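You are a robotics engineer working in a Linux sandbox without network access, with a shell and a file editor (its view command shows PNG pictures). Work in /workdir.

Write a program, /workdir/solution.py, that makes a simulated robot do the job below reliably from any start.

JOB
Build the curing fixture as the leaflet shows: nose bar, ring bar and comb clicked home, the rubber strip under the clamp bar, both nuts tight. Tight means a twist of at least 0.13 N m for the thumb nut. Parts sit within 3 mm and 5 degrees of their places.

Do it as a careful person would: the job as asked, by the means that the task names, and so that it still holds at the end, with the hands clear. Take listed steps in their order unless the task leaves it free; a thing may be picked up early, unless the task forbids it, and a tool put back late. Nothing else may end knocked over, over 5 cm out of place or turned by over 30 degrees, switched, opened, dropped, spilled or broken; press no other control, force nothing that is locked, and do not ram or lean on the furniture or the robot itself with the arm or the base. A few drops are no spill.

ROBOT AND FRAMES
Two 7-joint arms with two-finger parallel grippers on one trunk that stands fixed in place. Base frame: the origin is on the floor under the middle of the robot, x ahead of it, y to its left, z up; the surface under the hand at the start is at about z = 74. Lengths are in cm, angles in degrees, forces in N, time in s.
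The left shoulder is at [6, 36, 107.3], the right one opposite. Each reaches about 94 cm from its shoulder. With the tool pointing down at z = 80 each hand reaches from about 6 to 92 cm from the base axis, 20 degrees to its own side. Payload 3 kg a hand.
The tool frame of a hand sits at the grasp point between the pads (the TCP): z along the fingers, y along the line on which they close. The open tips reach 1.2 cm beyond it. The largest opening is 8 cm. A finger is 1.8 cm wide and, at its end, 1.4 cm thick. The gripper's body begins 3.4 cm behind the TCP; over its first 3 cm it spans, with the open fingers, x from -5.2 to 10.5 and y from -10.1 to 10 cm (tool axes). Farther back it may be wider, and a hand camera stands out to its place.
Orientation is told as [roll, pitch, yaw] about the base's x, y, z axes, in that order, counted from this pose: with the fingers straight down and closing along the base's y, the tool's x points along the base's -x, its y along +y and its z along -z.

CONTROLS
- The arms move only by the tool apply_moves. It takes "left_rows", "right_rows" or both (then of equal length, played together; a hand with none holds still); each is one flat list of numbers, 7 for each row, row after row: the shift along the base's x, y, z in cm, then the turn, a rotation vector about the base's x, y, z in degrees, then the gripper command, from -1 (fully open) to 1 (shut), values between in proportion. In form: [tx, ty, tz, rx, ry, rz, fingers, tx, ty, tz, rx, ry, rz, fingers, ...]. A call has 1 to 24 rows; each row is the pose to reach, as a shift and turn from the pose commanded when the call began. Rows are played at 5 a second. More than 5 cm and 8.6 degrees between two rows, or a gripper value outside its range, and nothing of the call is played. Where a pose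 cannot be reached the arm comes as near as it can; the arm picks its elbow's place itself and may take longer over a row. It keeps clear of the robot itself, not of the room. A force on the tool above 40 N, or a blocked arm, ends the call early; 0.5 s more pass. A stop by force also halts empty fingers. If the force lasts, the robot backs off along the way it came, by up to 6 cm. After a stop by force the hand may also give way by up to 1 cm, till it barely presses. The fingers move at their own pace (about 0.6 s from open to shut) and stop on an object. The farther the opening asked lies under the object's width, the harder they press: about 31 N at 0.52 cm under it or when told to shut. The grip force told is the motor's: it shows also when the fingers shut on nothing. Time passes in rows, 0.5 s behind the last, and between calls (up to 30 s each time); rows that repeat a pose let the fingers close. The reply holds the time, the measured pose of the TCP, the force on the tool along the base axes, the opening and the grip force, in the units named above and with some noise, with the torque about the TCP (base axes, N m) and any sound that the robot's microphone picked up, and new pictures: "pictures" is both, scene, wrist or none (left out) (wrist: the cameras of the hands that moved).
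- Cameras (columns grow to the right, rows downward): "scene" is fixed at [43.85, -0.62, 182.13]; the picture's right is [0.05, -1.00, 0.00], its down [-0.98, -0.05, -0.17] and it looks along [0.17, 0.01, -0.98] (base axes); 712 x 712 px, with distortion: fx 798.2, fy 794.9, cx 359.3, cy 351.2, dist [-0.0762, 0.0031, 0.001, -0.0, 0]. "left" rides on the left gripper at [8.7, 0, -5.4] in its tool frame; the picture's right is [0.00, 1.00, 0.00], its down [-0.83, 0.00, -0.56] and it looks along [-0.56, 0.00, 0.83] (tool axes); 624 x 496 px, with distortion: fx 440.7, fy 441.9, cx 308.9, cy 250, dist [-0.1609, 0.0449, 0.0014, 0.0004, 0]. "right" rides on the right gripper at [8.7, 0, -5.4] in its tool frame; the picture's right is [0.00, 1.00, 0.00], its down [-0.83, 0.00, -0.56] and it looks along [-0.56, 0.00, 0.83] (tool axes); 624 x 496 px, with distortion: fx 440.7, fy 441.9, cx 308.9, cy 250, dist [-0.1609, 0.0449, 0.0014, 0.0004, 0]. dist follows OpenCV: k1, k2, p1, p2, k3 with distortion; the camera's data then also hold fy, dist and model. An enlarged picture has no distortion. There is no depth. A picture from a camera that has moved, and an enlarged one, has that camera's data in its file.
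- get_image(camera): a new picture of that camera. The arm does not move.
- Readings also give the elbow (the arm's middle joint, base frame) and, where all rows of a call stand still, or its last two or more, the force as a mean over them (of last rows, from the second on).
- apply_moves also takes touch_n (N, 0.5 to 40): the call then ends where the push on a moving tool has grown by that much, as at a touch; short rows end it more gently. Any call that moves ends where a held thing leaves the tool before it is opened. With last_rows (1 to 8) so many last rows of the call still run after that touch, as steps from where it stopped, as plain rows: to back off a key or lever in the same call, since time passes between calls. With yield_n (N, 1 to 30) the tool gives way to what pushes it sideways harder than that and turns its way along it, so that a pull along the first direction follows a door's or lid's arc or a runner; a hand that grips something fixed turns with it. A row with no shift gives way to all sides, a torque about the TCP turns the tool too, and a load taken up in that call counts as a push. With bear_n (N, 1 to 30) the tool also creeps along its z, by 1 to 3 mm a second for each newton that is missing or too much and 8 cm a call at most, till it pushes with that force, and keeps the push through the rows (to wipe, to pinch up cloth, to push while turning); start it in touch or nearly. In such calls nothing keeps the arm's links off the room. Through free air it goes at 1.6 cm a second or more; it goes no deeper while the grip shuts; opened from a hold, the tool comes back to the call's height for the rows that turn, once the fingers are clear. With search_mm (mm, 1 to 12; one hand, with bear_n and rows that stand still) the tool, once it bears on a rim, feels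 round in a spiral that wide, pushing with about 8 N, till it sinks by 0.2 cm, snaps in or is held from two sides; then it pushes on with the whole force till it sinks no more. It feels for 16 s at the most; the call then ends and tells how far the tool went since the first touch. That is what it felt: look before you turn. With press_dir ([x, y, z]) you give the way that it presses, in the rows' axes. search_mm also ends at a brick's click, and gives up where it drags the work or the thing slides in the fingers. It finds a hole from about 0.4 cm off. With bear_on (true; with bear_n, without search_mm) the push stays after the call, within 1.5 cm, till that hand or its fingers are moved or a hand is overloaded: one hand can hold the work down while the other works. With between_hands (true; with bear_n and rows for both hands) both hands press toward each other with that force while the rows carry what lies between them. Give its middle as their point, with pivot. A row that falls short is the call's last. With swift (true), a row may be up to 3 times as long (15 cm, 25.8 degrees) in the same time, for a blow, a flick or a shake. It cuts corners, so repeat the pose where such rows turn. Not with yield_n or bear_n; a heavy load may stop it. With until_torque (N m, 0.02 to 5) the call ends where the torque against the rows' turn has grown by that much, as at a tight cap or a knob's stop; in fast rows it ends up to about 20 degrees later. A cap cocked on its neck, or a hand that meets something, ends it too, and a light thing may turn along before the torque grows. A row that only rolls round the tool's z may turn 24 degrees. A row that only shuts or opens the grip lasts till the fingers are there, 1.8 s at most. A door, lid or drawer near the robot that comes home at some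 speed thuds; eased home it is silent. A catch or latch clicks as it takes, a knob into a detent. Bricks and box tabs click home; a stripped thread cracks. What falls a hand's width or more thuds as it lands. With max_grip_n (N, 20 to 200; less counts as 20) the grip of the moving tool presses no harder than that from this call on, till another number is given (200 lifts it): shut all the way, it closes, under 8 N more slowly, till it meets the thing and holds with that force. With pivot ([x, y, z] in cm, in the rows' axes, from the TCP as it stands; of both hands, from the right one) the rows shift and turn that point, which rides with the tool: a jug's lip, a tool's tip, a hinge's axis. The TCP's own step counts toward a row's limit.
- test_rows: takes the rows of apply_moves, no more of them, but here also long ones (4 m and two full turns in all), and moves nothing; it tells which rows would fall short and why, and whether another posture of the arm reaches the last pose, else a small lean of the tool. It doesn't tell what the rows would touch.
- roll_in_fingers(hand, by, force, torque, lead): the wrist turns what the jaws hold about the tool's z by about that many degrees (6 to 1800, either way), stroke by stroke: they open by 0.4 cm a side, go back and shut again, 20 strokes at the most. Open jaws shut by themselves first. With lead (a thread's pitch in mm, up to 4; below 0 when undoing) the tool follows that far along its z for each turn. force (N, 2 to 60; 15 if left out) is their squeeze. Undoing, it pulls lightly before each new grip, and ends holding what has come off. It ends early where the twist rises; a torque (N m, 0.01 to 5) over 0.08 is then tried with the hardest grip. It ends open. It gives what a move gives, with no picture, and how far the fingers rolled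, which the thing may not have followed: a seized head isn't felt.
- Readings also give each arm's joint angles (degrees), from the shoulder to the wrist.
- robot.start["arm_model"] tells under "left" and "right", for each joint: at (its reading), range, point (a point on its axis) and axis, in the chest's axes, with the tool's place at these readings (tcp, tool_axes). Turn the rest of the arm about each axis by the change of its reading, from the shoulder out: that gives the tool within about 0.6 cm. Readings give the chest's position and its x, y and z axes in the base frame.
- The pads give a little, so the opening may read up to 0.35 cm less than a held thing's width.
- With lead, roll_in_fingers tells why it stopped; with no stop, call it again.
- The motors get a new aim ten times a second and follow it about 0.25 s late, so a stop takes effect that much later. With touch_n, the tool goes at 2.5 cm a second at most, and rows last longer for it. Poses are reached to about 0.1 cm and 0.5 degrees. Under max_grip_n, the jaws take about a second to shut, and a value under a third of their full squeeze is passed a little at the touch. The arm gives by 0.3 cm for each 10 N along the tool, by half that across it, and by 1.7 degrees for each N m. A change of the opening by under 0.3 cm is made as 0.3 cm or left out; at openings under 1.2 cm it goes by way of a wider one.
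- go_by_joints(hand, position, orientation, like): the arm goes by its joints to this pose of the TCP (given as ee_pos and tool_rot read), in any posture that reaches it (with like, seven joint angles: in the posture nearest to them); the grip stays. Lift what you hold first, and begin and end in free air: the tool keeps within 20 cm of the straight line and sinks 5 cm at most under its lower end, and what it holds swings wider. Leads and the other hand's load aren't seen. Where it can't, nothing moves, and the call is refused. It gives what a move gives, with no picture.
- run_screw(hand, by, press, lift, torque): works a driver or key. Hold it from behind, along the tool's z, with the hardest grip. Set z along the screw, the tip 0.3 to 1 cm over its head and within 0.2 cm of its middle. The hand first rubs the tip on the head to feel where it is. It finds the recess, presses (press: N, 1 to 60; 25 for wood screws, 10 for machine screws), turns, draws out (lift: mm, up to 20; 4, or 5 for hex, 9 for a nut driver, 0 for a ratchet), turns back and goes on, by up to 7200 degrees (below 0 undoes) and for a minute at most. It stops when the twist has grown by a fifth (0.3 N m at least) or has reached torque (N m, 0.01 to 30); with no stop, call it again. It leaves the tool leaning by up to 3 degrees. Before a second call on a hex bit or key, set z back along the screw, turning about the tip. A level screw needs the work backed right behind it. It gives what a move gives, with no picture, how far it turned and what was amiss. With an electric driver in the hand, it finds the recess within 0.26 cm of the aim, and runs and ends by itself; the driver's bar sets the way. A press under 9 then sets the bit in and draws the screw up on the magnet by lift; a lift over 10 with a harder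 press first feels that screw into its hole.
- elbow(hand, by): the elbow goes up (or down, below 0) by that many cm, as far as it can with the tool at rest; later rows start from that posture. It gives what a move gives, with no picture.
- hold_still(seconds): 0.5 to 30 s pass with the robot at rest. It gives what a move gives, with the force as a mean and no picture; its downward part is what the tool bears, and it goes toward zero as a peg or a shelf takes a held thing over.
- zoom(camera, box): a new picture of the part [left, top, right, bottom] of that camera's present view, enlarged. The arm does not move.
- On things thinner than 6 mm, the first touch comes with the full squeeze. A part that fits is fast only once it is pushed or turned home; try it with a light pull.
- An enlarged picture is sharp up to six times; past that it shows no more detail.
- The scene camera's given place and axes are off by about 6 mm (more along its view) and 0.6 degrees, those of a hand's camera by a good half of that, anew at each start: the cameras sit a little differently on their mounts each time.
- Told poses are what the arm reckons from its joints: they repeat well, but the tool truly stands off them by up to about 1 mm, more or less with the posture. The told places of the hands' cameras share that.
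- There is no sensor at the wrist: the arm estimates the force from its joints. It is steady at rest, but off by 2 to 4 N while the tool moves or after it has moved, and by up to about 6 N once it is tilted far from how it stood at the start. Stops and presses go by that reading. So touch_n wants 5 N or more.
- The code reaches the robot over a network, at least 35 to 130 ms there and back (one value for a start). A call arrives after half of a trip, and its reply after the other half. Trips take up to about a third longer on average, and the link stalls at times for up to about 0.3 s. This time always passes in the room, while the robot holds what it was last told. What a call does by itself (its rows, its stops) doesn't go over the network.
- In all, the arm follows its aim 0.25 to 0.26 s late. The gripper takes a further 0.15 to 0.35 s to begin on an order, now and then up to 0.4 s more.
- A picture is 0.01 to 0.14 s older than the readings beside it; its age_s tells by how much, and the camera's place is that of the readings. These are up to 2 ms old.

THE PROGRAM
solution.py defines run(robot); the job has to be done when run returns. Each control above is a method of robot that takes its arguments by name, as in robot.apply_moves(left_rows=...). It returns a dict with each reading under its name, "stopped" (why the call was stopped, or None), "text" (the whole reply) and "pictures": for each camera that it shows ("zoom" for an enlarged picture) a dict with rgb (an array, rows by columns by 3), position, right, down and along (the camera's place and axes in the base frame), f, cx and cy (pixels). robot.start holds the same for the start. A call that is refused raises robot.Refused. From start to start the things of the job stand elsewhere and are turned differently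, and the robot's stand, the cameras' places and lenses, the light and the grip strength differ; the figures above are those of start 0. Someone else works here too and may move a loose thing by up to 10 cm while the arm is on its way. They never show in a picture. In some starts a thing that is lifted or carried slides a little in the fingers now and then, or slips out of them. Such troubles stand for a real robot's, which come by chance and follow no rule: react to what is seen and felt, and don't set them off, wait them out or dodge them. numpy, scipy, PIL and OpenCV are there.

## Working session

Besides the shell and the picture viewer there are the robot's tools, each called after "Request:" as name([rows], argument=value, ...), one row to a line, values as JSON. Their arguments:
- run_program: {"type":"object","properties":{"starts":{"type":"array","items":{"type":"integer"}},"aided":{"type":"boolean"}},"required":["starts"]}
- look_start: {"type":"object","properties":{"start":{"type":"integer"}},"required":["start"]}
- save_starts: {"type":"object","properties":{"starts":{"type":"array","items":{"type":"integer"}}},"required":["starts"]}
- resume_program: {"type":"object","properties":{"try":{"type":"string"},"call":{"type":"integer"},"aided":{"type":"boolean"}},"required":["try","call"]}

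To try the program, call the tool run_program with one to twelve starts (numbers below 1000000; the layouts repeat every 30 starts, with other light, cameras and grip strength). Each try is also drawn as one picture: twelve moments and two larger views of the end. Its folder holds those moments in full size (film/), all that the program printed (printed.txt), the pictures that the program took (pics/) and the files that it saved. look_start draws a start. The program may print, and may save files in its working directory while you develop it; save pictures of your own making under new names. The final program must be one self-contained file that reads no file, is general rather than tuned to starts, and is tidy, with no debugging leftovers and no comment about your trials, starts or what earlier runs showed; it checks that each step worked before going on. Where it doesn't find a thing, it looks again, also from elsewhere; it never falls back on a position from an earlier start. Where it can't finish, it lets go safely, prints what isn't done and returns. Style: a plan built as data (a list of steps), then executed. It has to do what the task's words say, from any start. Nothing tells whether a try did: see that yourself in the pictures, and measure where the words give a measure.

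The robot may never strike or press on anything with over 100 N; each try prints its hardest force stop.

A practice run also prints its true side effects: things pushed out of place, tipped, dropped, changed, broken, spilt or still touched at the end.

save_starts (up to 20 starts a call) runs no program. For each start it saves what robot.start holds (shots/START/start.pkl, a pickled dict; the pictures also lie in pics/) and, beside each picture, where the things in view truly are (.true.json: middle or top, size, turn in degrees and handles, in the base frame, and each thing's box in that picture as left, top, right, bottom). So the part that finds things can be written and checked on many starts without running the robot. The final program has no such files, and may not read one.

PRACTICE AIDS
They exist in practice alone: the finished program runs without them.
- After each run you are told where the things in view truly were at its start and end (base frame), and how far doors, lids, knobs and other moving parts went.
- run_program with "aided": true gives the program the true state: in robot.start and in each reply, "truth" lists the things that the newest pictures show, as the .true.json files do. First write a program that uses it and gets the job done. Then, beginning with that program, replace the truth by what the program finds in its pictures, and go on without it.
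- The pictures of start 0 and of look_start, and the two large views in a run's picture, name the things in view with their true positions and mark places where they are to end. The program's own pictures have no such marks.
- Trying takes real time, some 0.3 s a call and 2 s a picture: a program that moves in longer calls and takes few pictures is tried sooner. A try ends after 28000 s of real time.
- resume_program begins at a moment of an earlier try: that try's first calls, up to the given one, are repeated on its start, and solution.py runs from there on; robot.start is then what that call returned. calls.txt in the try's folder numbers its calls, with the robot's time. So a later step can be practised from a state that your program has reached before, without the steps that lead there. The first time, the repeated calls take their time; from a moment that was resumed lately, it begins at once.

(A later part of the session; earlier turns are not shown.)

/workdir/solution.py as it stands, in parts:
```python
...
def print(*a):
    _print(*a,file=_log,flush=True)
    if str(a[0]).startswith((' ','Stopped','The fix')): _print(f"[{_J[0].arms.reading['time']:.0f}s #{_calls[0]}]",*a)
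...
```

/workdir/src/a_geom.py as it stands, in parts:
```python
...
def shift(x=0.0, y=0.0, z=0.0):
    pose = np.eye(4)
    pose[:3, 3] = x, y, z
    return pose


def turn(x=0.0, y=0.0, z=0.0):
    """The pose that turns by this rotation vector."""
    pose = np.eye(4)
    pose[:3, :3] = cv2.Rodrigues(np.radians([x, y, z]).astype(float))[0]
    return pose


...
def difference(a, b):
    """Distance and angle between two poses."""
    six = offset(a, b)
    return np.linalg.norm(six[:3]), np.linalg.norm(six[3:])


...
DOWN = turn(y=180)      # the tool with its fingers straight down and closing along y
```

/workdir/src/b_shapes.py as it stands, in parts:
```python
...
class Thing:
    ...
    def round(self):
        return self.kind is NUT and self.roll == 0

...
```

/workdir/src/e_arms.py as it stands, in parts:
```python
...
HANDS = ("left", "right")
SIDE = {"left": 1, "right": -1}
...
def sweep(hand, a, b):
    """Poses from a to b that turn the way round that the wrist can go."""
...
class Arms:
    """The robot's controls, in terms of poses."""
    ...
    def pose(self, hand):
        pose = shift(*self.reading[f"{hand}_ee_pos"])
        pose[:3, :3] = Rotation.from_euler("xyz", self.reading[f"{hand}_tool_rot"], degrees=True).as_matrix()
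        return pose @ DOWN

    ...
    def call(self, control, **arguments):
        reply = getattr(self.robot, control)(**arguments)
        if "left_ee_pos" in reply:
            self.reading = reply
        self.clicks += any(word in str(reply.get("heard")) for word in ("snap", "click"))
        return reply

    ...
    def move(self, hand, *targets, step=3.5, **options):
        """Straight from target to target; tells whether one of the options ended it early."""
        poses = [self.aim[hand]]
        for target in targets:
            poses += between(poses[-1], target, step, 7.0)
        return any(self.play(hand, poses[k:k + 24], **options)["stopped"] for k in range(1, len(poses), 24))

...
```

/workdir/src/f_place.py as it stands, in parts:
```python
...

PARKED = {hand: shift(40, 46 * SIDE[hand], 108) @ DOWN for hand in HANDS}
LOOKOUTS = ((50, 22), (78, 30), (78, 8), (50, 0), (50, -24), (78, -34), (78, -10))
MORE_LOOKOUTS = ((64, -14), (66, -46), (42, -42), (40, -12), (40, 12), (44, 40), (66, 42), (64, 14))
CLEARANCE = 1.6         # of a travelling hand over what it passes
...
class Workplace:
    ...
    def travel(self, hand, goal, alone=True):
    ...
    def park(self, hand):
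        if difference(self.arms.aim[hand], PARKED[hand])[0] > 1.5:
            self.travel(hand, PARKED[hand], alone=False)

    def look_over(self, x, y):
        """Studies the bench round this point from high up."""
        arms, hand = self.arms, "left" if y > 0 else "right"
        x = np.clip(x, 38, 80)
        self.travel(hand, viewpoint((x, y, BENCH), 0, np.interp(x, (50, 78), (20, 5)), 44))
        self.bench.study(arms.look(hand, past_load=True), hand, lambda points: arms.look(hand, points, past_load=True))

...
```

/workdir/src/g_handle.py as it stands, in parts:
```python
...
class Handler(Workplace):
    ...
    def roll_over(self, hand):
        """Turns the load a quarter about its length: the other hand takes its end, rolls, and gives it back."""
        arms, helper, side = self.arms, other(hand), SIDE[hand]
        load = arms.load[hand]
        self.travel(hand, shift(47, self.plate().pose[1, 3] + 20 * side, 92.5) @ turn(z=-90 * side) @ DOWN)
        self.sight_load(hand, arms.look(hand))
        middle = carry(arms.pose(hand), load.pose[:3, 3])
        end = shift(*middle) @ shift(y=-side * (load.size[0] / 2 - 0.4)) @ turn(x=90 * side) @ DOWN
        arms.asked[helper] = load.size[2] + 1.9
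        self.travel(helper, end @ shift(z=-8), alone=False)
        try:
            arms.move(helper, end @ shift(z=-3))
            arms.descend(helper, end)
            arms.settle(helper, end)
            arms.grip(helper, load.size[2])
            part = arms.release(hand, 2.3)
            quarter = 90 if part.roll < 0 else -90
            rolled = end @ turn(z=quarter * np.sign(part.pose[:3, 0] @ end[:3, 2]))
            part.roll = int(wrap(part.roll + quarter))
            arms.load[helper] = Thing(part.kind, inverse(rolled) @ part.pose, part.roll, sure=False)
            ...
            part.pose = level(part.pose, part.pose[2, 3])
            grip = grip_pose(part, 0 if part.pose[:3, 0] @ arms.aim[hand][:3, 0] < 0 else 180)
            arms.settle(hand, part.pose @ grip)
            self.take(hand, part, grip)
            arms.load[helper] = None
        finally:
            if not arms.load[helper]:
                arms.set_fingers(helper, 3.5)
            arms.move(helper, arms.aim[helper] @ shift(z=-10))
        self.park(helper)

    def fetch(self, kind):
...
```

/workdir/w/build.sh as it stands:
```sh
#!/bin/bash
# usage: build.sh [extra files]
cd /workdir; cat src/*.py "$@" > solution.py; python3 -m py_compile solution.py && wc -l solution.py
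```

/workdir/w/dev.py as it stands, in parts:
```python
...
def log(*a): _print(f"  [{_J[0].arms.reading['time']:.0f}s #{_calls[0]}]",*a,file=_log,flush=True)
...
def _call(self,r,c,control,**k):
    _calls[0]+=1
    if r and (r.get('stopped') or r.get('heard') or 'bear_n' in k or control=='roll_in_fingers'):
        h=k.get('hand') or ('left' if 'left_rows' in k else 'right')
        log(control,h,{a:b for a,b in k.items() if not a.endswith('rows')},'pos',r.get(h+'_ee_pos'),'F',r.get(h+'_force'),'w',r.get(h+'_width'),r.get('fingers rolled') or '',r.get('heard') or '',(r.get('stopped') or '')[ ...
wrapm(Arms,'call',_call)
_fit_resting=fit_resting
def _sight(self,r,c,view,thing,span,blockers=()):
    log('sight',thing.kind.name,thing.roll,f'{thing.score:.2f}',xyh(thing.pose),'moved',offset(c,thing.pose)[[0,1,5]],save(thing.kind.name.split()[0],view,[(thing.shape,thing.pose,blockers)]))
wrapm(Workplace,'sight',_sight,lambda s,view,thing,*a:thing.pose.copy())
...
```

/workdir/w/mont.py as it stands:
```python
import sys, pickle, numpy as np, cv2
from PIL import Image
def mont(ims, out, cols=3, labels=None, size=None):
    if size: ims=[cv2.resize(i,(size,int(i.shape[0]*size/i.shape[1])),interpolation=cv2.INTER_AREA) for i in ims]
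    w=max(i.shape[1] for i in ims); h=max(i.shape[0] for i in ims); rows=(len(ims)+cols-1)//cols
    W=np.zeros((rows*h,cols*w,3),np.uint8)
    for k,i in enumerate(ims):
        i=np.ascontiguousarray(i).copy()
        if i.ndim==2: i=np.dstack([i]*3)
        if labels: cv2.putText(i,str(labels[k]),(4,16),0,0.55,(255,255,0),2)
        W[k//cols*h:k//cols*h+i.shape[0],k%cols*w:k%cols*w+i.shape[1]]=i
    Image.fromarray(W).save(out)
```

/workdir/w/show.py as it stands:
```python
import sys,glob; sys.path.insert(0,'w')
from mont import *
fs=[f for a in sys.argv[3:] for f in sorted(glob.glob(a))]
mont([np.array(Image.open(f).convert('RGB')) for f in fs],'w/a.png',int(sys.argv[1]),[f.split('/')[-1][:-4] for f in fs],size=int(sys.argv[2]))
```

```bash
cd /workdir && cut -c1-230 runs/017_start3/log.txt | sed -n 10,110p
```

```text
  [34s #25] step ended 
stand the plate where both hands reach it
  [34s #25] site (52.40,2.20,76.70 h0.0) ['ring bar']
  [34s #25] grip ring bar right (array([ 0.,  0.,  1., -0., -0.,  0.]), -69, np.float64(48.2))
  [37s #27] sight ring bar 0 0.95 (50.90,-2.50,74.45 h12.8) moved [ 0.43 -0.09 -0.29] o001
  [43s #32] take right ring bar w 1.15 pose [-0.07 -0.22 -1.01 -0.    0.   -0.49] seen-pose [-0.   -0.01  0.03  0.   -0.41 -0.15] True
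  [44s #33] put_down right ring bar (38.00,15.60,75.46 h-76.8)
  [53s #36] note ring bar 0 0.00 (38.27,15.58,74.45 h102.8) True
  [54s #37] site (52.00,1.60,76.70 h0.0) []
  [54s #37] grip plate left (array([  0.  ,  -1.4 ,   1.35,   0.  ,  -0.  , 180.  ]), -1, np.float64(62.7))
  [64s #40] sight plate 0 0.83 (65.45,-0.62,76.70 h103.2) moved [ 0.18 -0.07 -0.05] o002
  [70s #45] take left plate w 1.66 pose [   0.01   -1.39   -1.35   -0.      0.   -179.83] seen-pose [ 0.17  0.16  0.34  0.14  0.07 -0.27] True
  [71s #46] put_down left plate (52.00,2.99,78.05 h179.8)
  [80s #51] note plate 0 0.00 (52.05,1.59,76.70 h179.7) True
  [81s #52] site (52.00,1.60,76.70 h0.0) []
  [81s #52] step ended 
check the left camera against the plate
  [95s #60] mount left [ 0.1   0.    0.46 -0.14  0.   -0.37] (52.22,1.64,76.70 h179.9)
  [95s #60] step ended 
check the right camera against the plate
  [123s #71] mount right [ 0.1  -0.13 -0.09  0.2   0.09 -0.69] (52.26,1.48,76.70 h179.8)
  [123s #71] step ended 
lay the nose bar on its pins
  [123s #71] grip nose bar right (array([ 0.,  0.,  1.,  0., -0.,  0.]), 52, np.float64(42.5))
  [129s #73] sight nose bar 0 0.93 (55.12,-29.45,74.45 h105.3) moved [0.21 0.23 0.66] o003
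  [137s #80] take right nose bar w 1.89 pose [-0.02 -0.01 -1.05 -0.   -0.    0.11] seen-pose [ 0.    0.    0.04  0.02 -0.65  0.  ] True
  [144s #85] load nose bar slide [ 0.1  -0.09 -0.03  0.07  0.23 -0.07] 0.96 corr [ 0.09 -0.09 -0.05] o004
  [144s #85] sight plate 0 0.96 (52.24,1.45,76.70 h179.9) moved [0.03 0.03 0.11] o005
  [147s #89] load nose bar slide [ 0.04 -0.1  -0.01  0.06  0.19 -0.02] 0.94 corr [-0.05 -0.01  0.02] o006
  [147s #89] sight plate 0 0.98 (52.23,1.47,76.70 h179.9) moved [ 0.02 -0.03  0.01] o007
  [150s #92] lower right (52.18,-3.23,78.41 h179.8) mouth 0.53
  [152s #93] apply_moves right {'bear_n': 10} pos [52.14, -3.2, 78.39] F [-3.1, -3.2, 11.9] w 1.89   
  [152s #94] lowered to [ 0.04  0.02  0.02  0.33  0.24 -0.01]
  [157s #98] sight plate 0 0.85 (52.26,1.48,76.70 h179.9) moved [-0.05 -0.02  0.03] o008
  [157s #98] step ended 
click the nose bar home
  [159s #100] sight plate 0 0.84 (52.25,1.50,76.70 h180.0) moved [ 0.01 -0.02  0.06] o009
  [167s #108] apply_moves right {} pos [52.28, -3.25, 78.92] F [-6.9, -4.9, 26.1] w 0.0  snap 
  [168s #109] step ended 
lay the ring bar on its pins
  [168s #109] grip ring bar left (array([  0.,   0.,   1.,   0.,  -0., 180.]), 0, np.float64(31.4))
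  [177s #112] sight ring bar 0 1.00 (38.02,15.46,74.45 h103.4) moved [-0.06  0.26  0.58] o010
  [184s #119] take left ring bar w 1.15 pose [  -0.03   -0.     -0.96    0.      0.   -179.84] seen-pose [-0.08  0.   -0.04  0.    0.76  0.02] True
  [191s #124] load ring bar slide [ 0.01 -0.07  0.01  0.03 -0.11 -0.06] 0.99 corr [-0.01 -0.07  0.05] o011
  [191s #124] sight plate 0 1.00 (52.15,1.65,76.70 h179.9) moved [ 0.09 -0.16  0.03] o012
  [194s #128] load ring bar slide [ 0.03 -0.05  0.05  0.02 -0.08 -0.1 ] 0.98 corr [-0.    0.01 -0.05] o013
  [194s #128] sight plate 0 1.00 (52.18,1.67,76.70 h179.9) moved [ 0.02 -0.01 -0.12] o014
  [197s #131] lower left (52.21,0.02,78.30 h179.9) mouth 0.53
  [199s #132] apply_moves left {'bear_n': 10} pos [52.19, -0.01, 78.28] F [-2.4, 0.5, 9.8] w 1.15   
  [200s #133] lowered to [ 0.02 -0.04  0.01  0.08  0.01 -0.22]
  [201s #134] apply_moves left {} pos [52.18, -0.04, 78.31] F [0.2, -2.3, 0.7] w 1.48  pop 
  [204s #137] sight plate 0 0.88 (52.18,1.72,76.70 h-179.8) moved [ 0.02 -0.04  0.15] o015
  [204s #137] step ended 
click the ring bar home
  [214s #140] sight plate 0 0.81 (52.27,1.59,76.70 h-180.0) moved [-0.08  0.13 -0.12] o016
  [222s #148] apply_moves right {} pos [52.32, 0.09, 78.91] F [-9.0, -5.8, 29.4] w 0.0  snap 
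  [223s #149] step ended 
stand the comb in its pocket
  [223s #149] grip comb left (array([  0. ,   0. ,   0.9,   0. ,  -0. , 180. ]), 50, np.float64(51.0))
  [234s #152] sight comb 90 0.78 (41.89,-9.91,74.55 h133.8) moved [0.32 0.12 0.81] o017
  [242s #159] take left comb w 1.7 pose [ -0.04  -0.02  -0.9   -0.    -0.   179.99] seen-pose [-0.01 -0.    0.01 -0.07  0.48  0.07] True
  [248s #163] load comb slide [-0.02  0.   -0.04 -0.07 -0.01  0.09] 0.93 corr [ 0.01 -0.    0.08] o018
  [269s #177] take left comb w 1.0 pose [   0.02    0.04   -1.1     0.      0.   -179.51] seen-pose [ 0.03 -0.01  0.03  0.04  0.05  0.2 ] True
  the right hand does not get where it was sent
  the right hand does not get where it was sent
  the right hand does not get where it was sent
  the right hand does not get where it was sent
  the right hand does not get where it was sent
  the right hand does not get where it was sent
  the right hand does not get where it was sent
  the right hand does not get where it was sent
  [289s #195] step ended the right hand does not get where it was sent
  the right hand does not get where it was sent
  the right hand does not get where it was sent
  the right hand does not get where it was sent
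  the right hand does not get where it was sent
  the right hand does not get where it was sent
  the right hand does not get where it was sent
  the right hand does not get where it was sent
  the right hand does not get where it was sent
  [304s #211] step ended the right hand does not get where it was sent
Stopped: the right hand does not get where it was sent. Not done: stand the comb in its pocket; click the comb home; lay the rubber strip over the studs; lay the clamp bar on the strip; set the first nut on its stud; run the first
```

View /workdir/runs/017_start3/film.png

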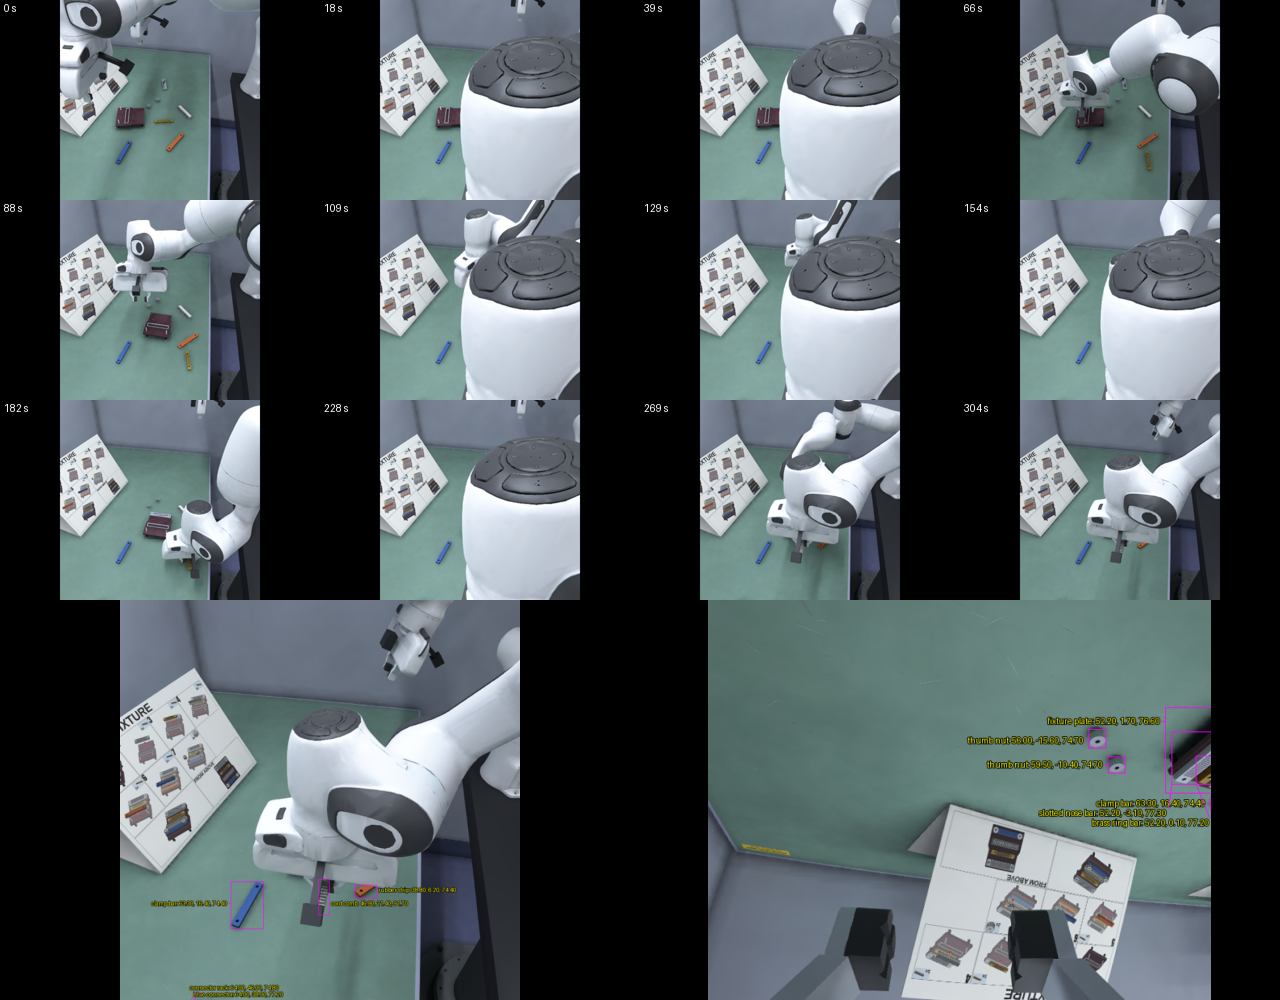

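```bash
cd /workdir && cat > w/probe.py <<'E'
def run(robot):
    print(robot.start['text'])
    print({h:[j['range'] for j in robot.start['arm_model'][h]['joints']] if 'joints' in robot.start.get('arm_model',{}).get(h,{}) else robot.start.get('arm_model') for h in ('left','right')})
E
cp w/probe.py solution.py; python3 - <<'E'
import pickle
st=pickle.load(open('/workdir/shots/3/start.pkl','rb')); m=st['arm_model']['right']; print(m)
E
ls runs/017_start3/pics | head -70 | tr '\n' ' '; ls runs/017_start3/film; sed -n 165,183p runs/017_start3/calls.txt; python3 w/show.py 3 600 'runs/017_start3/film/*66*' 'runs/017_start3/film/*88*' 'runs/017_start3/o002*'
```

```text
{'at': [11.02, 8.26, 4.38, 109.72, -0.72, 62.0, 15.7], 'range': [[-164.0, 164.0], [-99.0, 99.0], [-164.0, 164.0], [6.0, 174.0], [-164.0, 164.0], [-33.0, 179.0], [-209.0, 119.0]], 'point': [[6.0, -36.0, 0.0], [6.0, -36.0, 0.0], [10.45, -35.13, 31.27], [18.32, -32.96, 30.09], [54.73, -22.84, 19.38], [54.73, -22.84, 19.38], [63.21, -20.45, 8.69]], 'axis': [[0.0, 0.0, 1.0], [-0.1912, 0.9816, 0.0], [0.1409, 0.0274, 0.9896], [-0.2648, 0.9642, 0.011], [0.8505, 0.2389, -0.4686], [-0.2705, 0.9627, -0.0001], [0.0009, 0.0002, -1.0]], 'slides': [False, False, False, False, False, False, False], 'tcp': [63.22, -20.45, -1.31], 'tool_axes': [[-1.0, 0.0002, -0.0009], [0.0002, 1.0, 0.0002], [0.0009, 0.0002, -1.0]]}
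000_left.json 000_left.png 000_right.json 000_right.png 000_scene.json 000_scene.png 004_left.json 004_left.png 005_zoom.json 005_zoom.png 006_zoom.json 006_zoom.png 007_zoom.json 007_zoom.png 009_left.json 009_left.png 010_zoom.json 010_zoom.png 013_left.json 013_left.png 014_zoom.json 014_zoom.png 015_zoom.json 015_zoom.png 019_right.json 019_right.png 020_zoom.json 020_zoom.png 023_right.json 023_right.png 024_zoom.json 024_zoom.png 025_zoom.json 025_zoom.png 027_right.json 027_right.png 030_right.json 030_right.png 032_right.json 032_right.png 038_right.json 038_right.png 049_left.json 049_left.png 055_left.json 055_left.png 066_zoom.json 066_zoom.png 069_zoom.json 069_zoom.png 071_zoom.json 071_zoom.png 074_zoom.json 074_zoom.png 081_zoom.json 081_zoom.png 084_zoom.json 084_zoom.png 086_zoom.json 086_zoom.png 089_zoom.json 089_zoom.png 092_right.json 092_right.png 100_right.json 100_right.png 105_right.json 105_right.png 110_right.json 110_right.png 00_0s.png
01_18s.png
02_39s.png
03_66s.png
04_88s.png
05_109s.png
06_129s.png
07_154s.png
08_182s.png
09_228s.png
10_269s.png
11_304s.png
165 254.8 s apply_moves
166 256.7 s apply_moves
167 257.5 s apply_moves
168 258.2 s apply_moves
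169 259.8 s apply_moves
170 261.3 s apply_moves
171 264.5 s apply_moves
172 264.5 s get_image
173 265.4 s apply_moves
174 266.1 s apply_moves
175 266.9 s apply_moves
176 268.6 s apply_moves
177 268.8 s get_image
178 270.6 s apply_moves
179 271.8 s apply_moves
180 275.8 s apply_moves
181 276.5 s apply_moves
182 277.6 s apply_moves
183 278.4 s apply_moves
```

Request:
resume_program(try="017_start3", call=179)

```text
start 3: the program ran to its end; ended at 272 s after 0 calls; force stops 0; side effects: cf comb is still touched; picture: runs/018_start3/film.png
truly, at the start (base frame, cm): fixture plate middle [65.6, -0.8, 76.6], turned 103.0 degrees; rubber strip middle [43.9, 7.8, 74.4], turned 62.0 degrees; clamp bar middle [63.3, 16.4, 74.4], turned 81.0 degrees; slotted nose bar middle [55.1, -29.3, 74.4], turned -75.0 degrees; brass ring bar middle [50.6, -2.3, 74.4], turned 13.0 degrees; cord comb middle [41.9, -10.0, 74.5], turned 134.0 degrees; thumb nut middle [56.0, -15.6, 74.7], turned 85.0 degrees; thumb nut middle [59.5, -10.4, 74.7], turned 15.0 degrees; leaflet middle [89.1, -9.5, 87.3], turned -101.0 degrees; blue connector middle [64.0, 38.0, 77.2], turned -90.0 degrees; beige connector middle [64.0, 41.2, 77.2], turned -90.0 degrees; blue connector middle [64.0, 44.4, 77.2], turned -90.0 degrees; teal connector middle [64.0, 47.6, 77.2], turned -90.0 degrees; connector rack middle [64.0, 46.0, 74.8], turned -90.0 degrees
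truly, at the end (base frame, cm): fixture plate middle [52.2, 1.7, 76.6], turned -180.0 degrees; rubber strip middle [38.8, 6.2, 74.4], turned 48.0 degrees; clamp bar middle [63.3, 16.4, 74.4], turned 81.0 degrees; cord comb middle [46.9, 21.4, 91.7], turned 90.0 degrees; thumb nut middle [59.5, -10.4, 74.7], turned 15.0 degrees; blue connector middle [64.0, 38.0, 77.2], turned -90.0 degrees; beige connector middle [64.0, 41.2, 77.2], turned -90.0 degrees; blue connector middle [64.0, 44.4, 77.2], turned -90.0 degrees; connector rack middle [64.0, 46.0, 74.8], turned -90.0 degrees; teal connector middle [64.0, 47.6, 77.2], turned -90.0 degrees; holder knob middle [73.5, 50.0, 75.4], turned -90.0 degrees
0, -1.0], [0.181, 0.9835, 0.0], [-0.1751, 0.0322, -0.984], [0.2726, 0.962, -0.017], [-0.8985, 0.2608, 0.3532], [0.279, 0.9603, 0.0005], [-0.0005, -0.0004, 1.0]], 'slides': [False, False, False, False, False, False, False], 'tcp': [65.14, 19.61, 3.09], 'tool_axes': [[-1.0, -0.0005, -0.0005], [-0.0005, 1.0, 0.0004], [0.0005, 0.0004, -1.0]]}, 'right': {'at': [11.02, 8.26, 4.38, 109.72, -0.72, 62.0, 15.7], 'range': [[-164.0, 164.0], [-99.0, 99.0], [-164.0, 164.0], [6.0, 174.0], [-164.0, 164.0], [-33.0, 179.0], [-209.0, 119.0]], 'point': [[6.0, -36.0, 0.0], [6.0, -36.0, 0.0], [10.45, -35.13, 31.27], [18.32, -32.96, 30.09], [54.73, -22.84, 19.38], [54.73, -22.84, 19.38], [63.21, -20.45, 8.69]], 'axis': [[0.0, 0.0, 1.0], [-0.1912, 0.9816, 0.0], [0.1409, 0.0274, 0.9896], [-0.2648, 0.9642, 0.011], [0.8505, 0.2389, -0.4686], [-0.2705, 0.9627, -0.0001], [0.0009, 0.0002, -1.0]], 'slides': [False, False, False, False, False, False, False], 'tcp': [63.22, -20.45, -1.31], 'tool_axes': [[-1.0, 0.0002, -0.0009], [0.0002, 1.0, 0.0002], [0.0009, 0.0002, -1.0]]}}, 'right': {'left': {'at':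 [10.43, 10.26, 5.48, 100.47, -1.07, 69.3, 16.23], 'range': [[-164.0, 164.0], [-99.0, 99.0], [-164.0, 164.0], [6.0, 174.0], [-164.0, 164.0], [-33.0, 179.0], [-209.0, 119.0]], 'point': [[6.0, 36.0, 0.0], [6.0, 36.0, 0.0], [11.53, 34.98, 31.09], [19.34, 32.74, 29.63], [56.68, 22.06, 23.79], [56.68, 22.06, 23.79], [65.14, 19.61, 13.09]], 'axis': [[0.0, 0.0, -1.0], [0.181, 0.9835, 0.0], [-0.1751, 0.0322, -0.984], [0.2726, 0.962, -0.017], [-0.8985, 0.2608, 0.3532], [0.279, 0.9603, 0.0005], [-0.0005, -0.0004, 1.0]], 'slides': [False, False, False, False, False, False, False], 'tcp': [65.14, 19.61, 3.09], 'tool_axes': [[-1.0, -0.0005, -0.0005], [-0.0005, 1.0, 0.0004], [0.0005, 0.0004, -1.0]]}, 'right': {'at': [11.02, 8.26, 4.38, 109.72, -0.72, 62.0, 15.7], 'range': [[-164.0, 164.0], [-99.0, 99.0], [-164.0, 164.0], [6.0, 174.0], [-164.0, 164.0], [-33.0, 179.0], [-209.0, 119.0]], 'point': [[6.0, -36.0, 0.0], [6.0, -36.0, 0.0], [10.45, -35.13, 31.27], [18.32, -32.96, 30.09], [54.73, -22.84, 19.38], [54.73, -22.84, 19.38], [63.21, -20.45, 8.69]], 'axis': [[0.0, 0.0, 1.0], [-0.1912, 0.9816, 0.0], [0.1409, 0.0274, 0.9896], [-0.2648, 0.9642, 0.011], [0.8505, 0.2389, -0.4686], [-0.2705, 0.9627, -0.0001], [0.0009, 0.0002, -1.0]], 'slides': [False, False, False, False, False, False, False], 'tcp': [63.22, -20.45, -1.31], 'tool_axes': [[-1.0, 0.0002, -0.0009], [0.0002, 1.0, 0.0002], [0.0009, 0.0002, -1.0]]}}}
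```

```bash
cd /workdir && head -20 runs/018_start3/printed.txt | cut -c1-160 | grep right | head -9; python3 w/show.py 3 624 'runs/017_start3/pics/00[49]_left.png' 'runs/017_start3/pics/013_left.png' 'runs/017_start3/pics/049_left.png' 'runs/017_start3/pics/06[69]_zoom.png' 'runs/017_start3/pics/071_zoom.png'
```

```text
right_ee_pos: [46.87, 7.74, 91.62]
right_tool_rot: [63.4, -89.8, 26.7]
right_force: [-2.9, 2.0, -0.4]
right_wrist_torque: [0.4, 0.07, -0.71]
right_width: 3.48
right_grasp_force: 0.1
right_joint angles: [141.4, -79.1, -103.1, 127.3, 81.6, 17.1, -170.9]
right_elbow: [35.49, -49.3, 111.41]
right joints allow a turn about the tool's z of: [290.0, -60.0]
```

View /workdir/w/a.png

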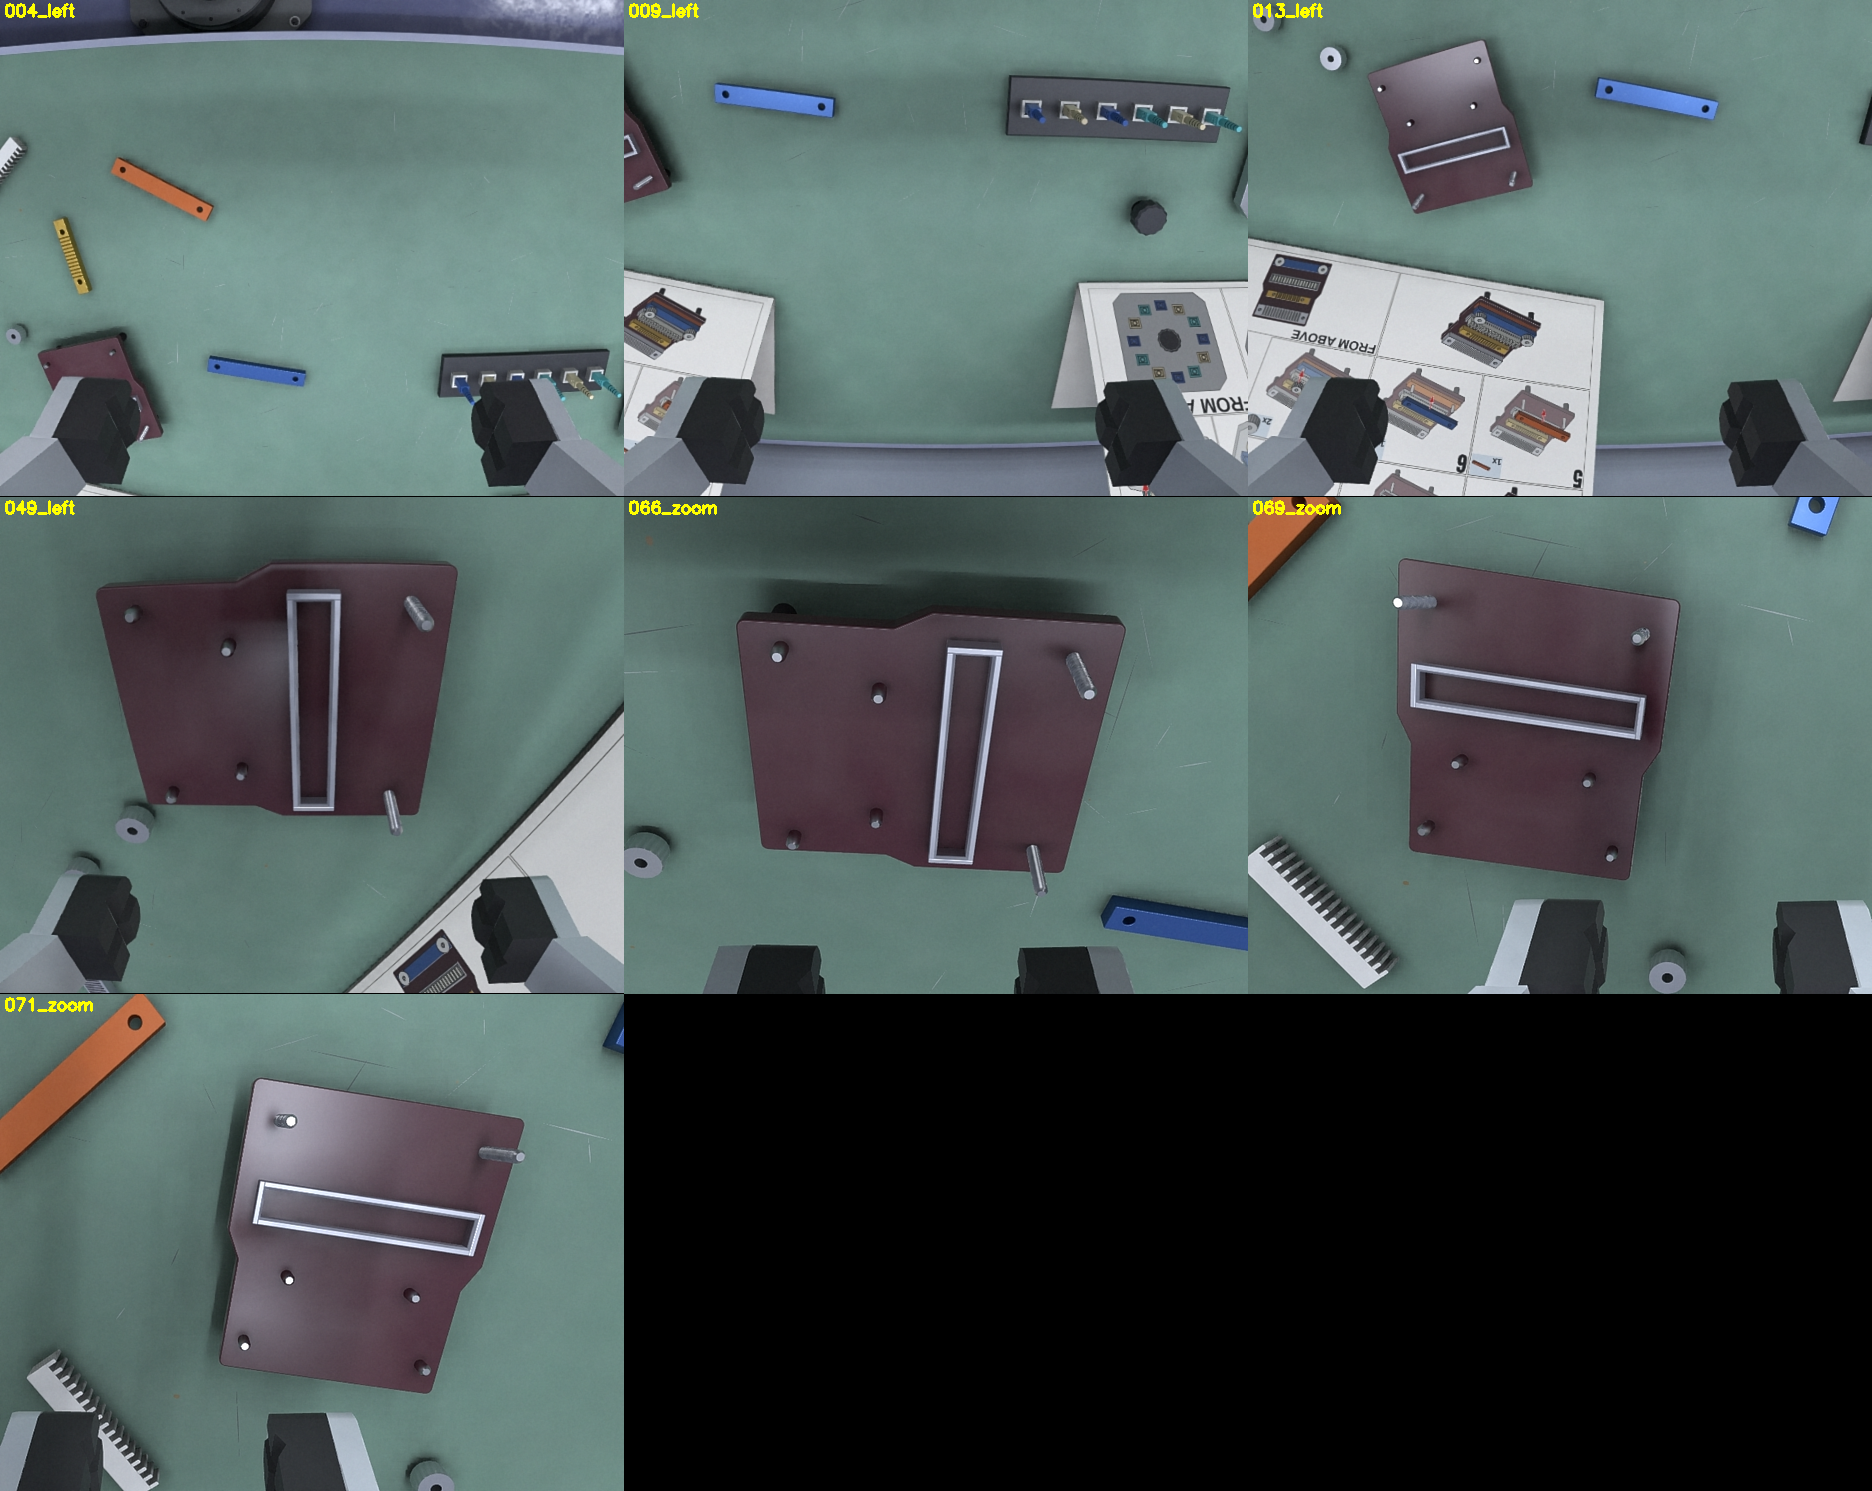

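```bash
cd /workdir && cat > w/probe.py <<'E'
def run(robot):
    A=Arms(robot); h='right'
    def show(tag): r=A.reading; print(tag,r['time'],r[h+'_ee_pos'],r[h+'_tool_rot'],r[h+'_joint angles'],r[h+'_elbow'],r['stopped'])
    def gj(pose,like):
        try:
            r=A.call('go_by_joints',hand=h,position=[float(v) for v in pose[:3,3]],orientation=[float(v) for v in Rotation.from_matrix((pose@DOWN)[:3,:3]).as_euler('xyz',degrees=True)],like=like); A.aim[h]=A.pose(h); show('gj')
        except robot.Refused as e: print('refused',e)
    A.asked[h]=3.5
    A.move(h,shift(y=-10,z=8)@A.aim[h]); show('back')
    HOME=[0,-25,0,140,0,65,0]
    P=shift(36,-44,106)@DOWN
    gj(P,HOME); print(A.reading['text'][-300:])
    for y in (-12,0,10):
        B=shift(47,y-10,100)@turn(x=90)@DOWN
        gj(B,[-39,79,77,127,82,17,-81])
        A.move(h,shift(y=10,z=-8)@B); show('in')
        if y<10: A.move(h,shift(y=18,z=-8)@B); show('end')
        e=A.aim[h]
        for q in (90,-90,0): A.move(h,e@turn(z=q)); show(f'roll{q}')
        A.move(h,B); show('out')
        if y==0:
            A.move(h,*sweep(h,A.aim[h],P)); show('swept')
        gj(P,HOME)
E
w/build.sh w/probe.py
```

```text
1557 solution.py
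```

Request:
resume_program(try="017_start3", call=179)

```text
start 3: the program crashed; ended at 292 s after 8 calls; force stops 0; side effects: cf comb is still touched; picture: runs/019_start3/film.png
truly, at the start (base frame, cm): fixture plate middle [65.6, -0.8, 76.6], turned 103.0 degrees; rubber strip middle [43.9, 7.8, 74.4], turned 62.0 degrees; clamp bar middle [63.3, 16.4, 74.4], turned 81.0 degrees; slotted nose bar middle [55.1, -29.3, 74.4], turned -75.0 degrees; brass ring bar middle [50.6, -2.3, 74.4], turned 13.0 degrees; cord comb middle [41.9, -10.0, 74.5], turned 134.0 degrees; thumb nut middle [56.0, -15.6, 74.7], turned 85.0 degrees; thumb nut middle [59.5, -10.4, 74.7], turned 15.0 degrees; leaflet middle [89.1, -9.5, 87.3], turned -101.0 degrees; blue connector middle [64.0, 38.0, 77.2], turned -90.0 degrees; beige connector middle [64.0, 41.2, 77.2], turned -90.0 degrees; blue connector middle [64.0, 44.4, 77.2], turned -90.0 degrees; teal connector middle [64.0, 47.6, 77.2], turned -90.0 degrees; connector rack middle [64.0, 46.0, 74.8], turned -90.0 degrees
truly, at the end (base frame, cm): fixture plate middle [52.2, 1.7, 76.6], turned -180.0 degrees; rubber strip middle [38.8, 6.2, 74.4], turned 48.0 degrees; clamp bar middle [63.3, 16.4, 74.4], turned 81.0 degrees; slotted nose bar middle [52.2, -3.1, 77.3], turned -180.0 degrees; brass ring bar middle [52.2, 0.1, 77.2], turned -180.0 degrees; cord comb middle [46.9, 21.3, 91.7], turned 90.0 degrees; thumb nut middle [59.5, -10.4, 74.7], turned 15.0 degrees; blue connector middle [64.0, 38.0, 77.2], turned -90.0 degrees; connector rack middle [64.0, 46.0, 74.8], turned -90.0 degrees; leaflet middle [89.1, -9.5, 87.3], turned -101.0 degrees
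back 273.1 [46.97, -2.33, 99.57] [43.0, -89.6, 47.1] [120.1, -64.5, -94.4, 141.6, 73.7, 24.9, -152.5] [27.5, -56.8, 120.29] None
gj 276.1 [50.46, -10.86, 111.21] [-154.3, -87.1, -119.1] [98.7, -58.2, -79.4, 143.7, 65.6, 33.7, -133.1] [18.0, -60.49, 125.19] stopped (right hand): the arm was blocked; the commanded pose is now the measured one
, 33.7, -133.1]
right_elbow: [18.0, -60.49, 125.19]
the right forearm leant on something, up to 52 N
chest position: [0.0, 0.0, 107.3]
chest axes: [[1.0, 0.0, 0.0], [0.0, 1.0, 0.0], [0.0, 0.0, 1.0]]
stops so far: 1
stopped (right hand): the arm was blocked; the commanded pose is now the measured one
gj 282.7 [46.37, -17.4, 101.01] [91.7, 7.2, 3.1] [-85.8, 45.5, 84.1, 147.5, 60.1, 56.2, -43.9] [15.9, -58.49, 128.81] stopped (right hand): the arm was blocked (forearm on something outside); the commanded pose is now the measured one
in 284.1 [47.01, -11.9, 91.95] [90.3, 0.1, 0.1] [-66.8, 56.9, 70.4, 143.6, 64.2, 42.6, -64.3] [24.21, -58.61, 122.31] None
end 285.2 [47.07, -3.91, 91.97] [90.1, 0.1, 0.1] [-55.2, 63.5, 72.6, 139.0, 73.5, 33.0, -70.7] [29.19, -55.61, 119.19] None
roll90 288.4 [47.02, -3.96, 92.01] [-75.9, 89.7, -166.0] [-51.9, 55.0, 69.3, 138.6, 80.2, 40.4, 17.2] [29.1, -52.9, 122.98] None
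Traceback (most recent call last):
  File "solution.py", line 1553, in run
    for q in (90,-90,0): A.move(h,e@turn(z=q)); show(f'roll{q}')
                         ~~~~~~^^^^^^^^^^^^^^^
  File "solution.py", line 883, in move
    return any(self.play(hand, poses[k:k + 24], **options)["stopped"] for k in range(1, len(poses), 24))
  File "solution.py", line 883, in <genexpr>
    return any(self.play(hand, poses[k:k + 24], **options)["stopped"] for k in range(1, len(poses), 24))
               ~~~~~~~~~^^^^^^^^^^^^^^^^^^^^^^^^^^^^^^^^^^
  File "solution.py", line 868, in play
    reply = self.call("apply_moves", **self.rows(hand, poses), **options)
  File "solution.py", line 850, in call
    reply = getattr(self.robot, control)(**arguments)
Refused: row 1 steps farther than a row can; nothing moved
```

```bash
cd /workdir && cat > w/probe.py <<'E'
def run(robot):
    A=Arms(robot); h='left'
    def show(tag): r=A.reading; print(tag,r['time'],r[h+'_ee_pos'],r[h+'_joint angles'],r[h+'_elbow'],r['stopped'] or '',np.round(difference(A.pose(h),A.aim[h]),1),'LEANT' if 'leant' in r['text'] else '')
    def go(p,tag): A.move(h,*sweep(h,A.aim[h],p)); show(tag)
    A.move('right',*sweep('right',A.aim['right'],shift(36,-38,108)@DOWN))
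    P=shift(36,38,108)@DOWN
    for via in (shift(56,24,92)@DOWN,None):
      for y,q in ((-26,90),(-6,-90)):
        go(P,'park')
        if via is not None: go(via,'via')
        B=shift(47,y,92)@turn(x=-90)@DOWN
        go(B@shift(z=-8),'pre'); A.move(h,B); show('in'); A.move(h,B@turn(z=q)); show('roll')
        A.move(h,B@turn(z=q)@shift(z=-10)); A.move(h,B@shift(z=-10)); show('out')
        if via is not None: go(via,'via')
    go(P,'park'); A.call('elbow',hand=h,by=20); show('elbow')
E
w/build.sh w/probe.py
```

```text
1549 solution.py
```

Request:
resume_program(try="017_start3", call=25)

```text
start 3: the program ran to its end; ended at 116 s after 31 calls; force stops 0; side effects: none; picture: runs/020_start3/film.png
truly, at the start (base frame, cm): fixture plate middle [65.6, -0.8, 76.6], turned 103.0 degrees; rubber strip middle [43.9, 7.8, 74.4], turned 62.0 degrees; clamp bar middle [63.3, 16.4, 74.4], turned 81.0 degrees; slotted nose bar middle [55.1, -29.3, 74.4], turned -75.0 degrees; brass ring bar middle [50.6, -2.3, 74.4], turned 13.0 degrees; cord comb middle [41.9, -10.0, 74.5], turned 134.0 degrees; thumb nut middle [56.0, -15.6, 74.7], turned 85.0 degrees; thumb nut middle [59.5, -10.4, 74.7], turned 15.0 degrees; leaflet middle [89.1, -9.5, 87.3], turned -101.0 degrees; blue connector middle [64.0, 38.0, 77.2], turned -90.0 degrees; beige connector middle [64.0, 41.2, 77.2], turned -90.0 degrees; blue connector middle [64.0, 44.4, 77.2], turned -90.0 degrees; teal connector middle [64.0, 47.6, 77.2], turned -90.0 degrees; connector rack middle [64.0, 46.0, 74.8], turned -90.0 degrees
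truly, at the end (base frame, cm): fixture plate middle [65.6, -0.8, 76.6], turned 103.0 degrees; rubber strip middle [43.9, 7.8, 74.4], turned 62.0 degrees; clamp bar middle [63.3, 16.4, 74.4], turned 81.0 degrees; slotted nose bar middle [55.1, -29.3, 74.4], turned -75.0 degrees; brass ring bar middle [50.6, -2.3, 74.4], turned 13.0 degrees; cord comb middle [41.9, -10.0, 74.5], turned 134.0 degrees; thumb nut middle [56.0, -15.6, 74.7], turned 85.0 degrees; thumb nut middle [59.5, -10.4, 74.7], turned 15.0 degrees; blue connector middle [64.0, 38.0, 77.2], turned -90.0 degrees; beige connector middle [64.0, 41.2, 77.2], turned -90.0 degrees; blue connector middle [64.0, 44.4, 77.2], turned -90.0 degrees; teal connector middle [64.0, 47.6, 77.2], turned -90.0 degrees; connector rack middle [64.0, 46.0, 74.8], turned -90.0 degrees
34.5, 102.5, 120.4, 49.2, -74.8] [30.72, 22.8, 124.1]  [0.1 0.4] 
roll 49.4 [46.98, -26.05, 92.02] [28.7, 42.5, 22.2, 103.3, 124.8, 55.5, -161.2] [28.09, 20.31, 125.48]  [0.1 0.3] 
out 53.8 [47.04, -15.95, 91.98] [12.0, 35.7, 29.6, 118.9, 118.3, 60.3, -73.9] [28.92, 26.98, 128.8]  [0.1 0.3] 
via 57.4 [56.01, 24.04, 92.02] [12.4, 7.3, 1.1, 134.1, -0.2, 38.4, 13.5] [17.88, 33.2, 137.6]  [0.  0.1] 
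park 60.2 [35.96, 38.05, 107.98] [3.4, -47.7, -6.6, 158.5, -5.1, 68.8, 0.7] [-11.82, 38.01, 134.59]  [0.1 0.4] 
via 63.0 [55.98, 24.0, 91.99] [11.6, 7.4, 1.9, 134.1, -0.3, 38.6, 13.7] [17.91, 33.3, 137.6]  [0.  0.1] 
pre 66.5 [47.07, 2.03, 92.04] [1.2, 22.8, 18.2, 137.8, 105.1, 77.2, -72.6] [25.41, 33.01, 133.42]  [0.1 0.5] 
in 67.7 [47.0, -6.0, 92.03] [7.3, 27.1, 22.6, 131.2, 112.7, 70.6, -72.9] [26.61, 30.19, 132.01]  [0.  0.4] 
roll 70.9 [47.05, -6.02, 92.01] [1.2, 28.7, 28.7, 130.9, 111.1, 68.2, 16.1] [27.4, 31.59, 131.59]  [0.1 0.2] 
out 75.3 [47.03, 4.0, 92.03] [-4.4, 22.7, 20.9, 138.8, 101.9, 77.5, -72.8] [25.5, 34.51, 133.51]  [0.  0.2] 
via 79.1 [56.0, 24.07, 92.02] [7.1, 7.3, 6.3, 134.3, -1.3, 38.2, 14.4] [17.88, 33.58, 137.61]  [0.1 0.3] 
park 81.8 [35.95, 37.96, 107.95] [-0.3, -47.6, -3.2, 158.7, -2.3, 68.5, -1.5] [-11.8, 36.4, 134.69]  [0.1 0.5] 
pre 86.6 [46.95, -17.98, 91.97] [45.4, 32.7, -4.0, 118.0, 129.0, 72.1, -66.5] [23.31, 19.31, 129.39]  [0.1 0.4] 
in 87.7 [47.07, -25.99, 92.0] [50.4, 39.7, -2.7, 104.9, 133.2, 65.2, -64.0] [23.19, 15.79, 126.41]  [0.1 0.5] 
roll 90.9 [47.06, -26.03, 92.01] [61.2, 40.7, -14.9, 105.5, 137.3, 69.9, -150.2] [20.69, 13.7, 126.0]  [0.1 0.5] 
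out 95.2 [46.98, -16.0, 92.02] [47.0, 31.3, -7.5, 120.9, 128.4, 74.7, -66.0] [22.7, 19.62, 130.0]  [0.  0.3] 
park 99.5 [36.03, 38.01, 107.92] [3.2, -47.7, -6.5, 158.5, -4.8, 68.6, 0.3] [-11.8, 37.9, 134.6]  [0.1 0.7] 
pre 103.1 [46.99, 2.03, 91.99] [47.6, 24.4, -28.3, 138.9, 114.2, 92.7, -67.9] [22.21, 24.09, 133.1]  [0.  0.2] 
in 104.3 [46.98, -6.02, 91.96] [51.1, 26.7, -21.9, 132.8, 122.7, 86.0, -66.1] [21.59, 21.51, 132.1]  [0.  0.4] 
roll 107.4 [46.97, -6.01, 91.98] [44.0, 25.7, -14.8, 132.4, 120.6, 83.5, 22.6] [22.5, 23.0, 132.29]  [0.  0.2] 
out 111.8 [47.02, 4.01, 92.02] [43.5, 23.5, -26.9, 139.9, 111.2, 93.2, -69.0] [22.6, 25.39, 133.27]  [0.  0.4] 
park 115.3 [36.02, 38.06, 108.0] [2.7, -47.6, -5.9, 158.4, -4.7, 68.7, 0.5] [-11.71, 37.7, 134.71]  [0.1 0.4] 
elbow 116.2 [36.01, 38.04, 107.98] [2.7, -47.4, -5.8, 158.4, -4.7, 68.8, 0.5] [-11.71, 37.7, 134.71]  [0.  0.2]
```

```bash
cd /workdir && python3 - <<'E'
p='src/f_place.py'; s=open(p).read()
s=s.replace('shift(40, 46 * SIDE[hand], 108)','shift(44, 38 * SIDE[hand], 108)')
s=s.replace('((64, -14), (66, -46), (42, -42), (40, -12), (40, 12), (44, 40), (66, 42), (64, 14))','((64, -14), (66, -38), (44, -38), (42, -12), (42, 12), (44, 38), (66, 38), (64, 14))')
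s=s.replace('x = np.clip(x, 38, 80)','x, y = np.clip(x, 42, 80), np.clip(y, -38, 38)')
open(p,'w').write(s)
p='src/g_handle.py'; s=open(p).read()
s=s.replace('''        self.travel(helper, end @ shift(z=-8), alone=False)
        try:
            arms.move(helper, end @ shift(z=-3))''','''        elbow_in = shift(56, -26 * side, 92) @ DOWN     # by way of this pose the helper's elbow does not swing out
        self.travel(helper, elbow_in, alone=False)
        self.travel(helper, end @ shift(z=-8), alone=False)
        try:
            arms.move(helper, end @ shift(z=-3))''')
s=s.replace('''            arms.move(helper, arms.aim[helper] @ shift(z=-10))
        self.park(helper)
''','''            arms.move(helper, arms.aim[helper] @ shift(z=-9), end @ shift(z=-9))
            self.travel(helper, elbow_in, alone=False)
''')
open(p,'w').write(s)
p='w/dev.py'; s=open(p).read()
s=s.replace('''    _calls[0]+=1
''','''    _calls[0]+=1
    if r and 'leant' in r['text']: print(' LEANT',[l for l in r['text'].split('\\n') if 'leant' in l])
    if r and 'left_elbow' in r:
        for h in HANDS:
            q=r[h+'_joint angles']
            if (abs(r[h+'_elbow'][1])>47 or max(abs(q[0]),abs(q[2]))>75 or abs(q[4])>140) and _odd.get(h)!=round(q[0]/5): _odd[h]=round(q[0]/5); log('POSTURE',h,q,r[h+'_elbow'],r[h+'_ee_pos'])
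''').replace('_n=[0];','_odd={}; _n=[0];')
open(p,'w').write(s)
E
w/build.sh w/dev.py
```

```text
1607 solution.py
```

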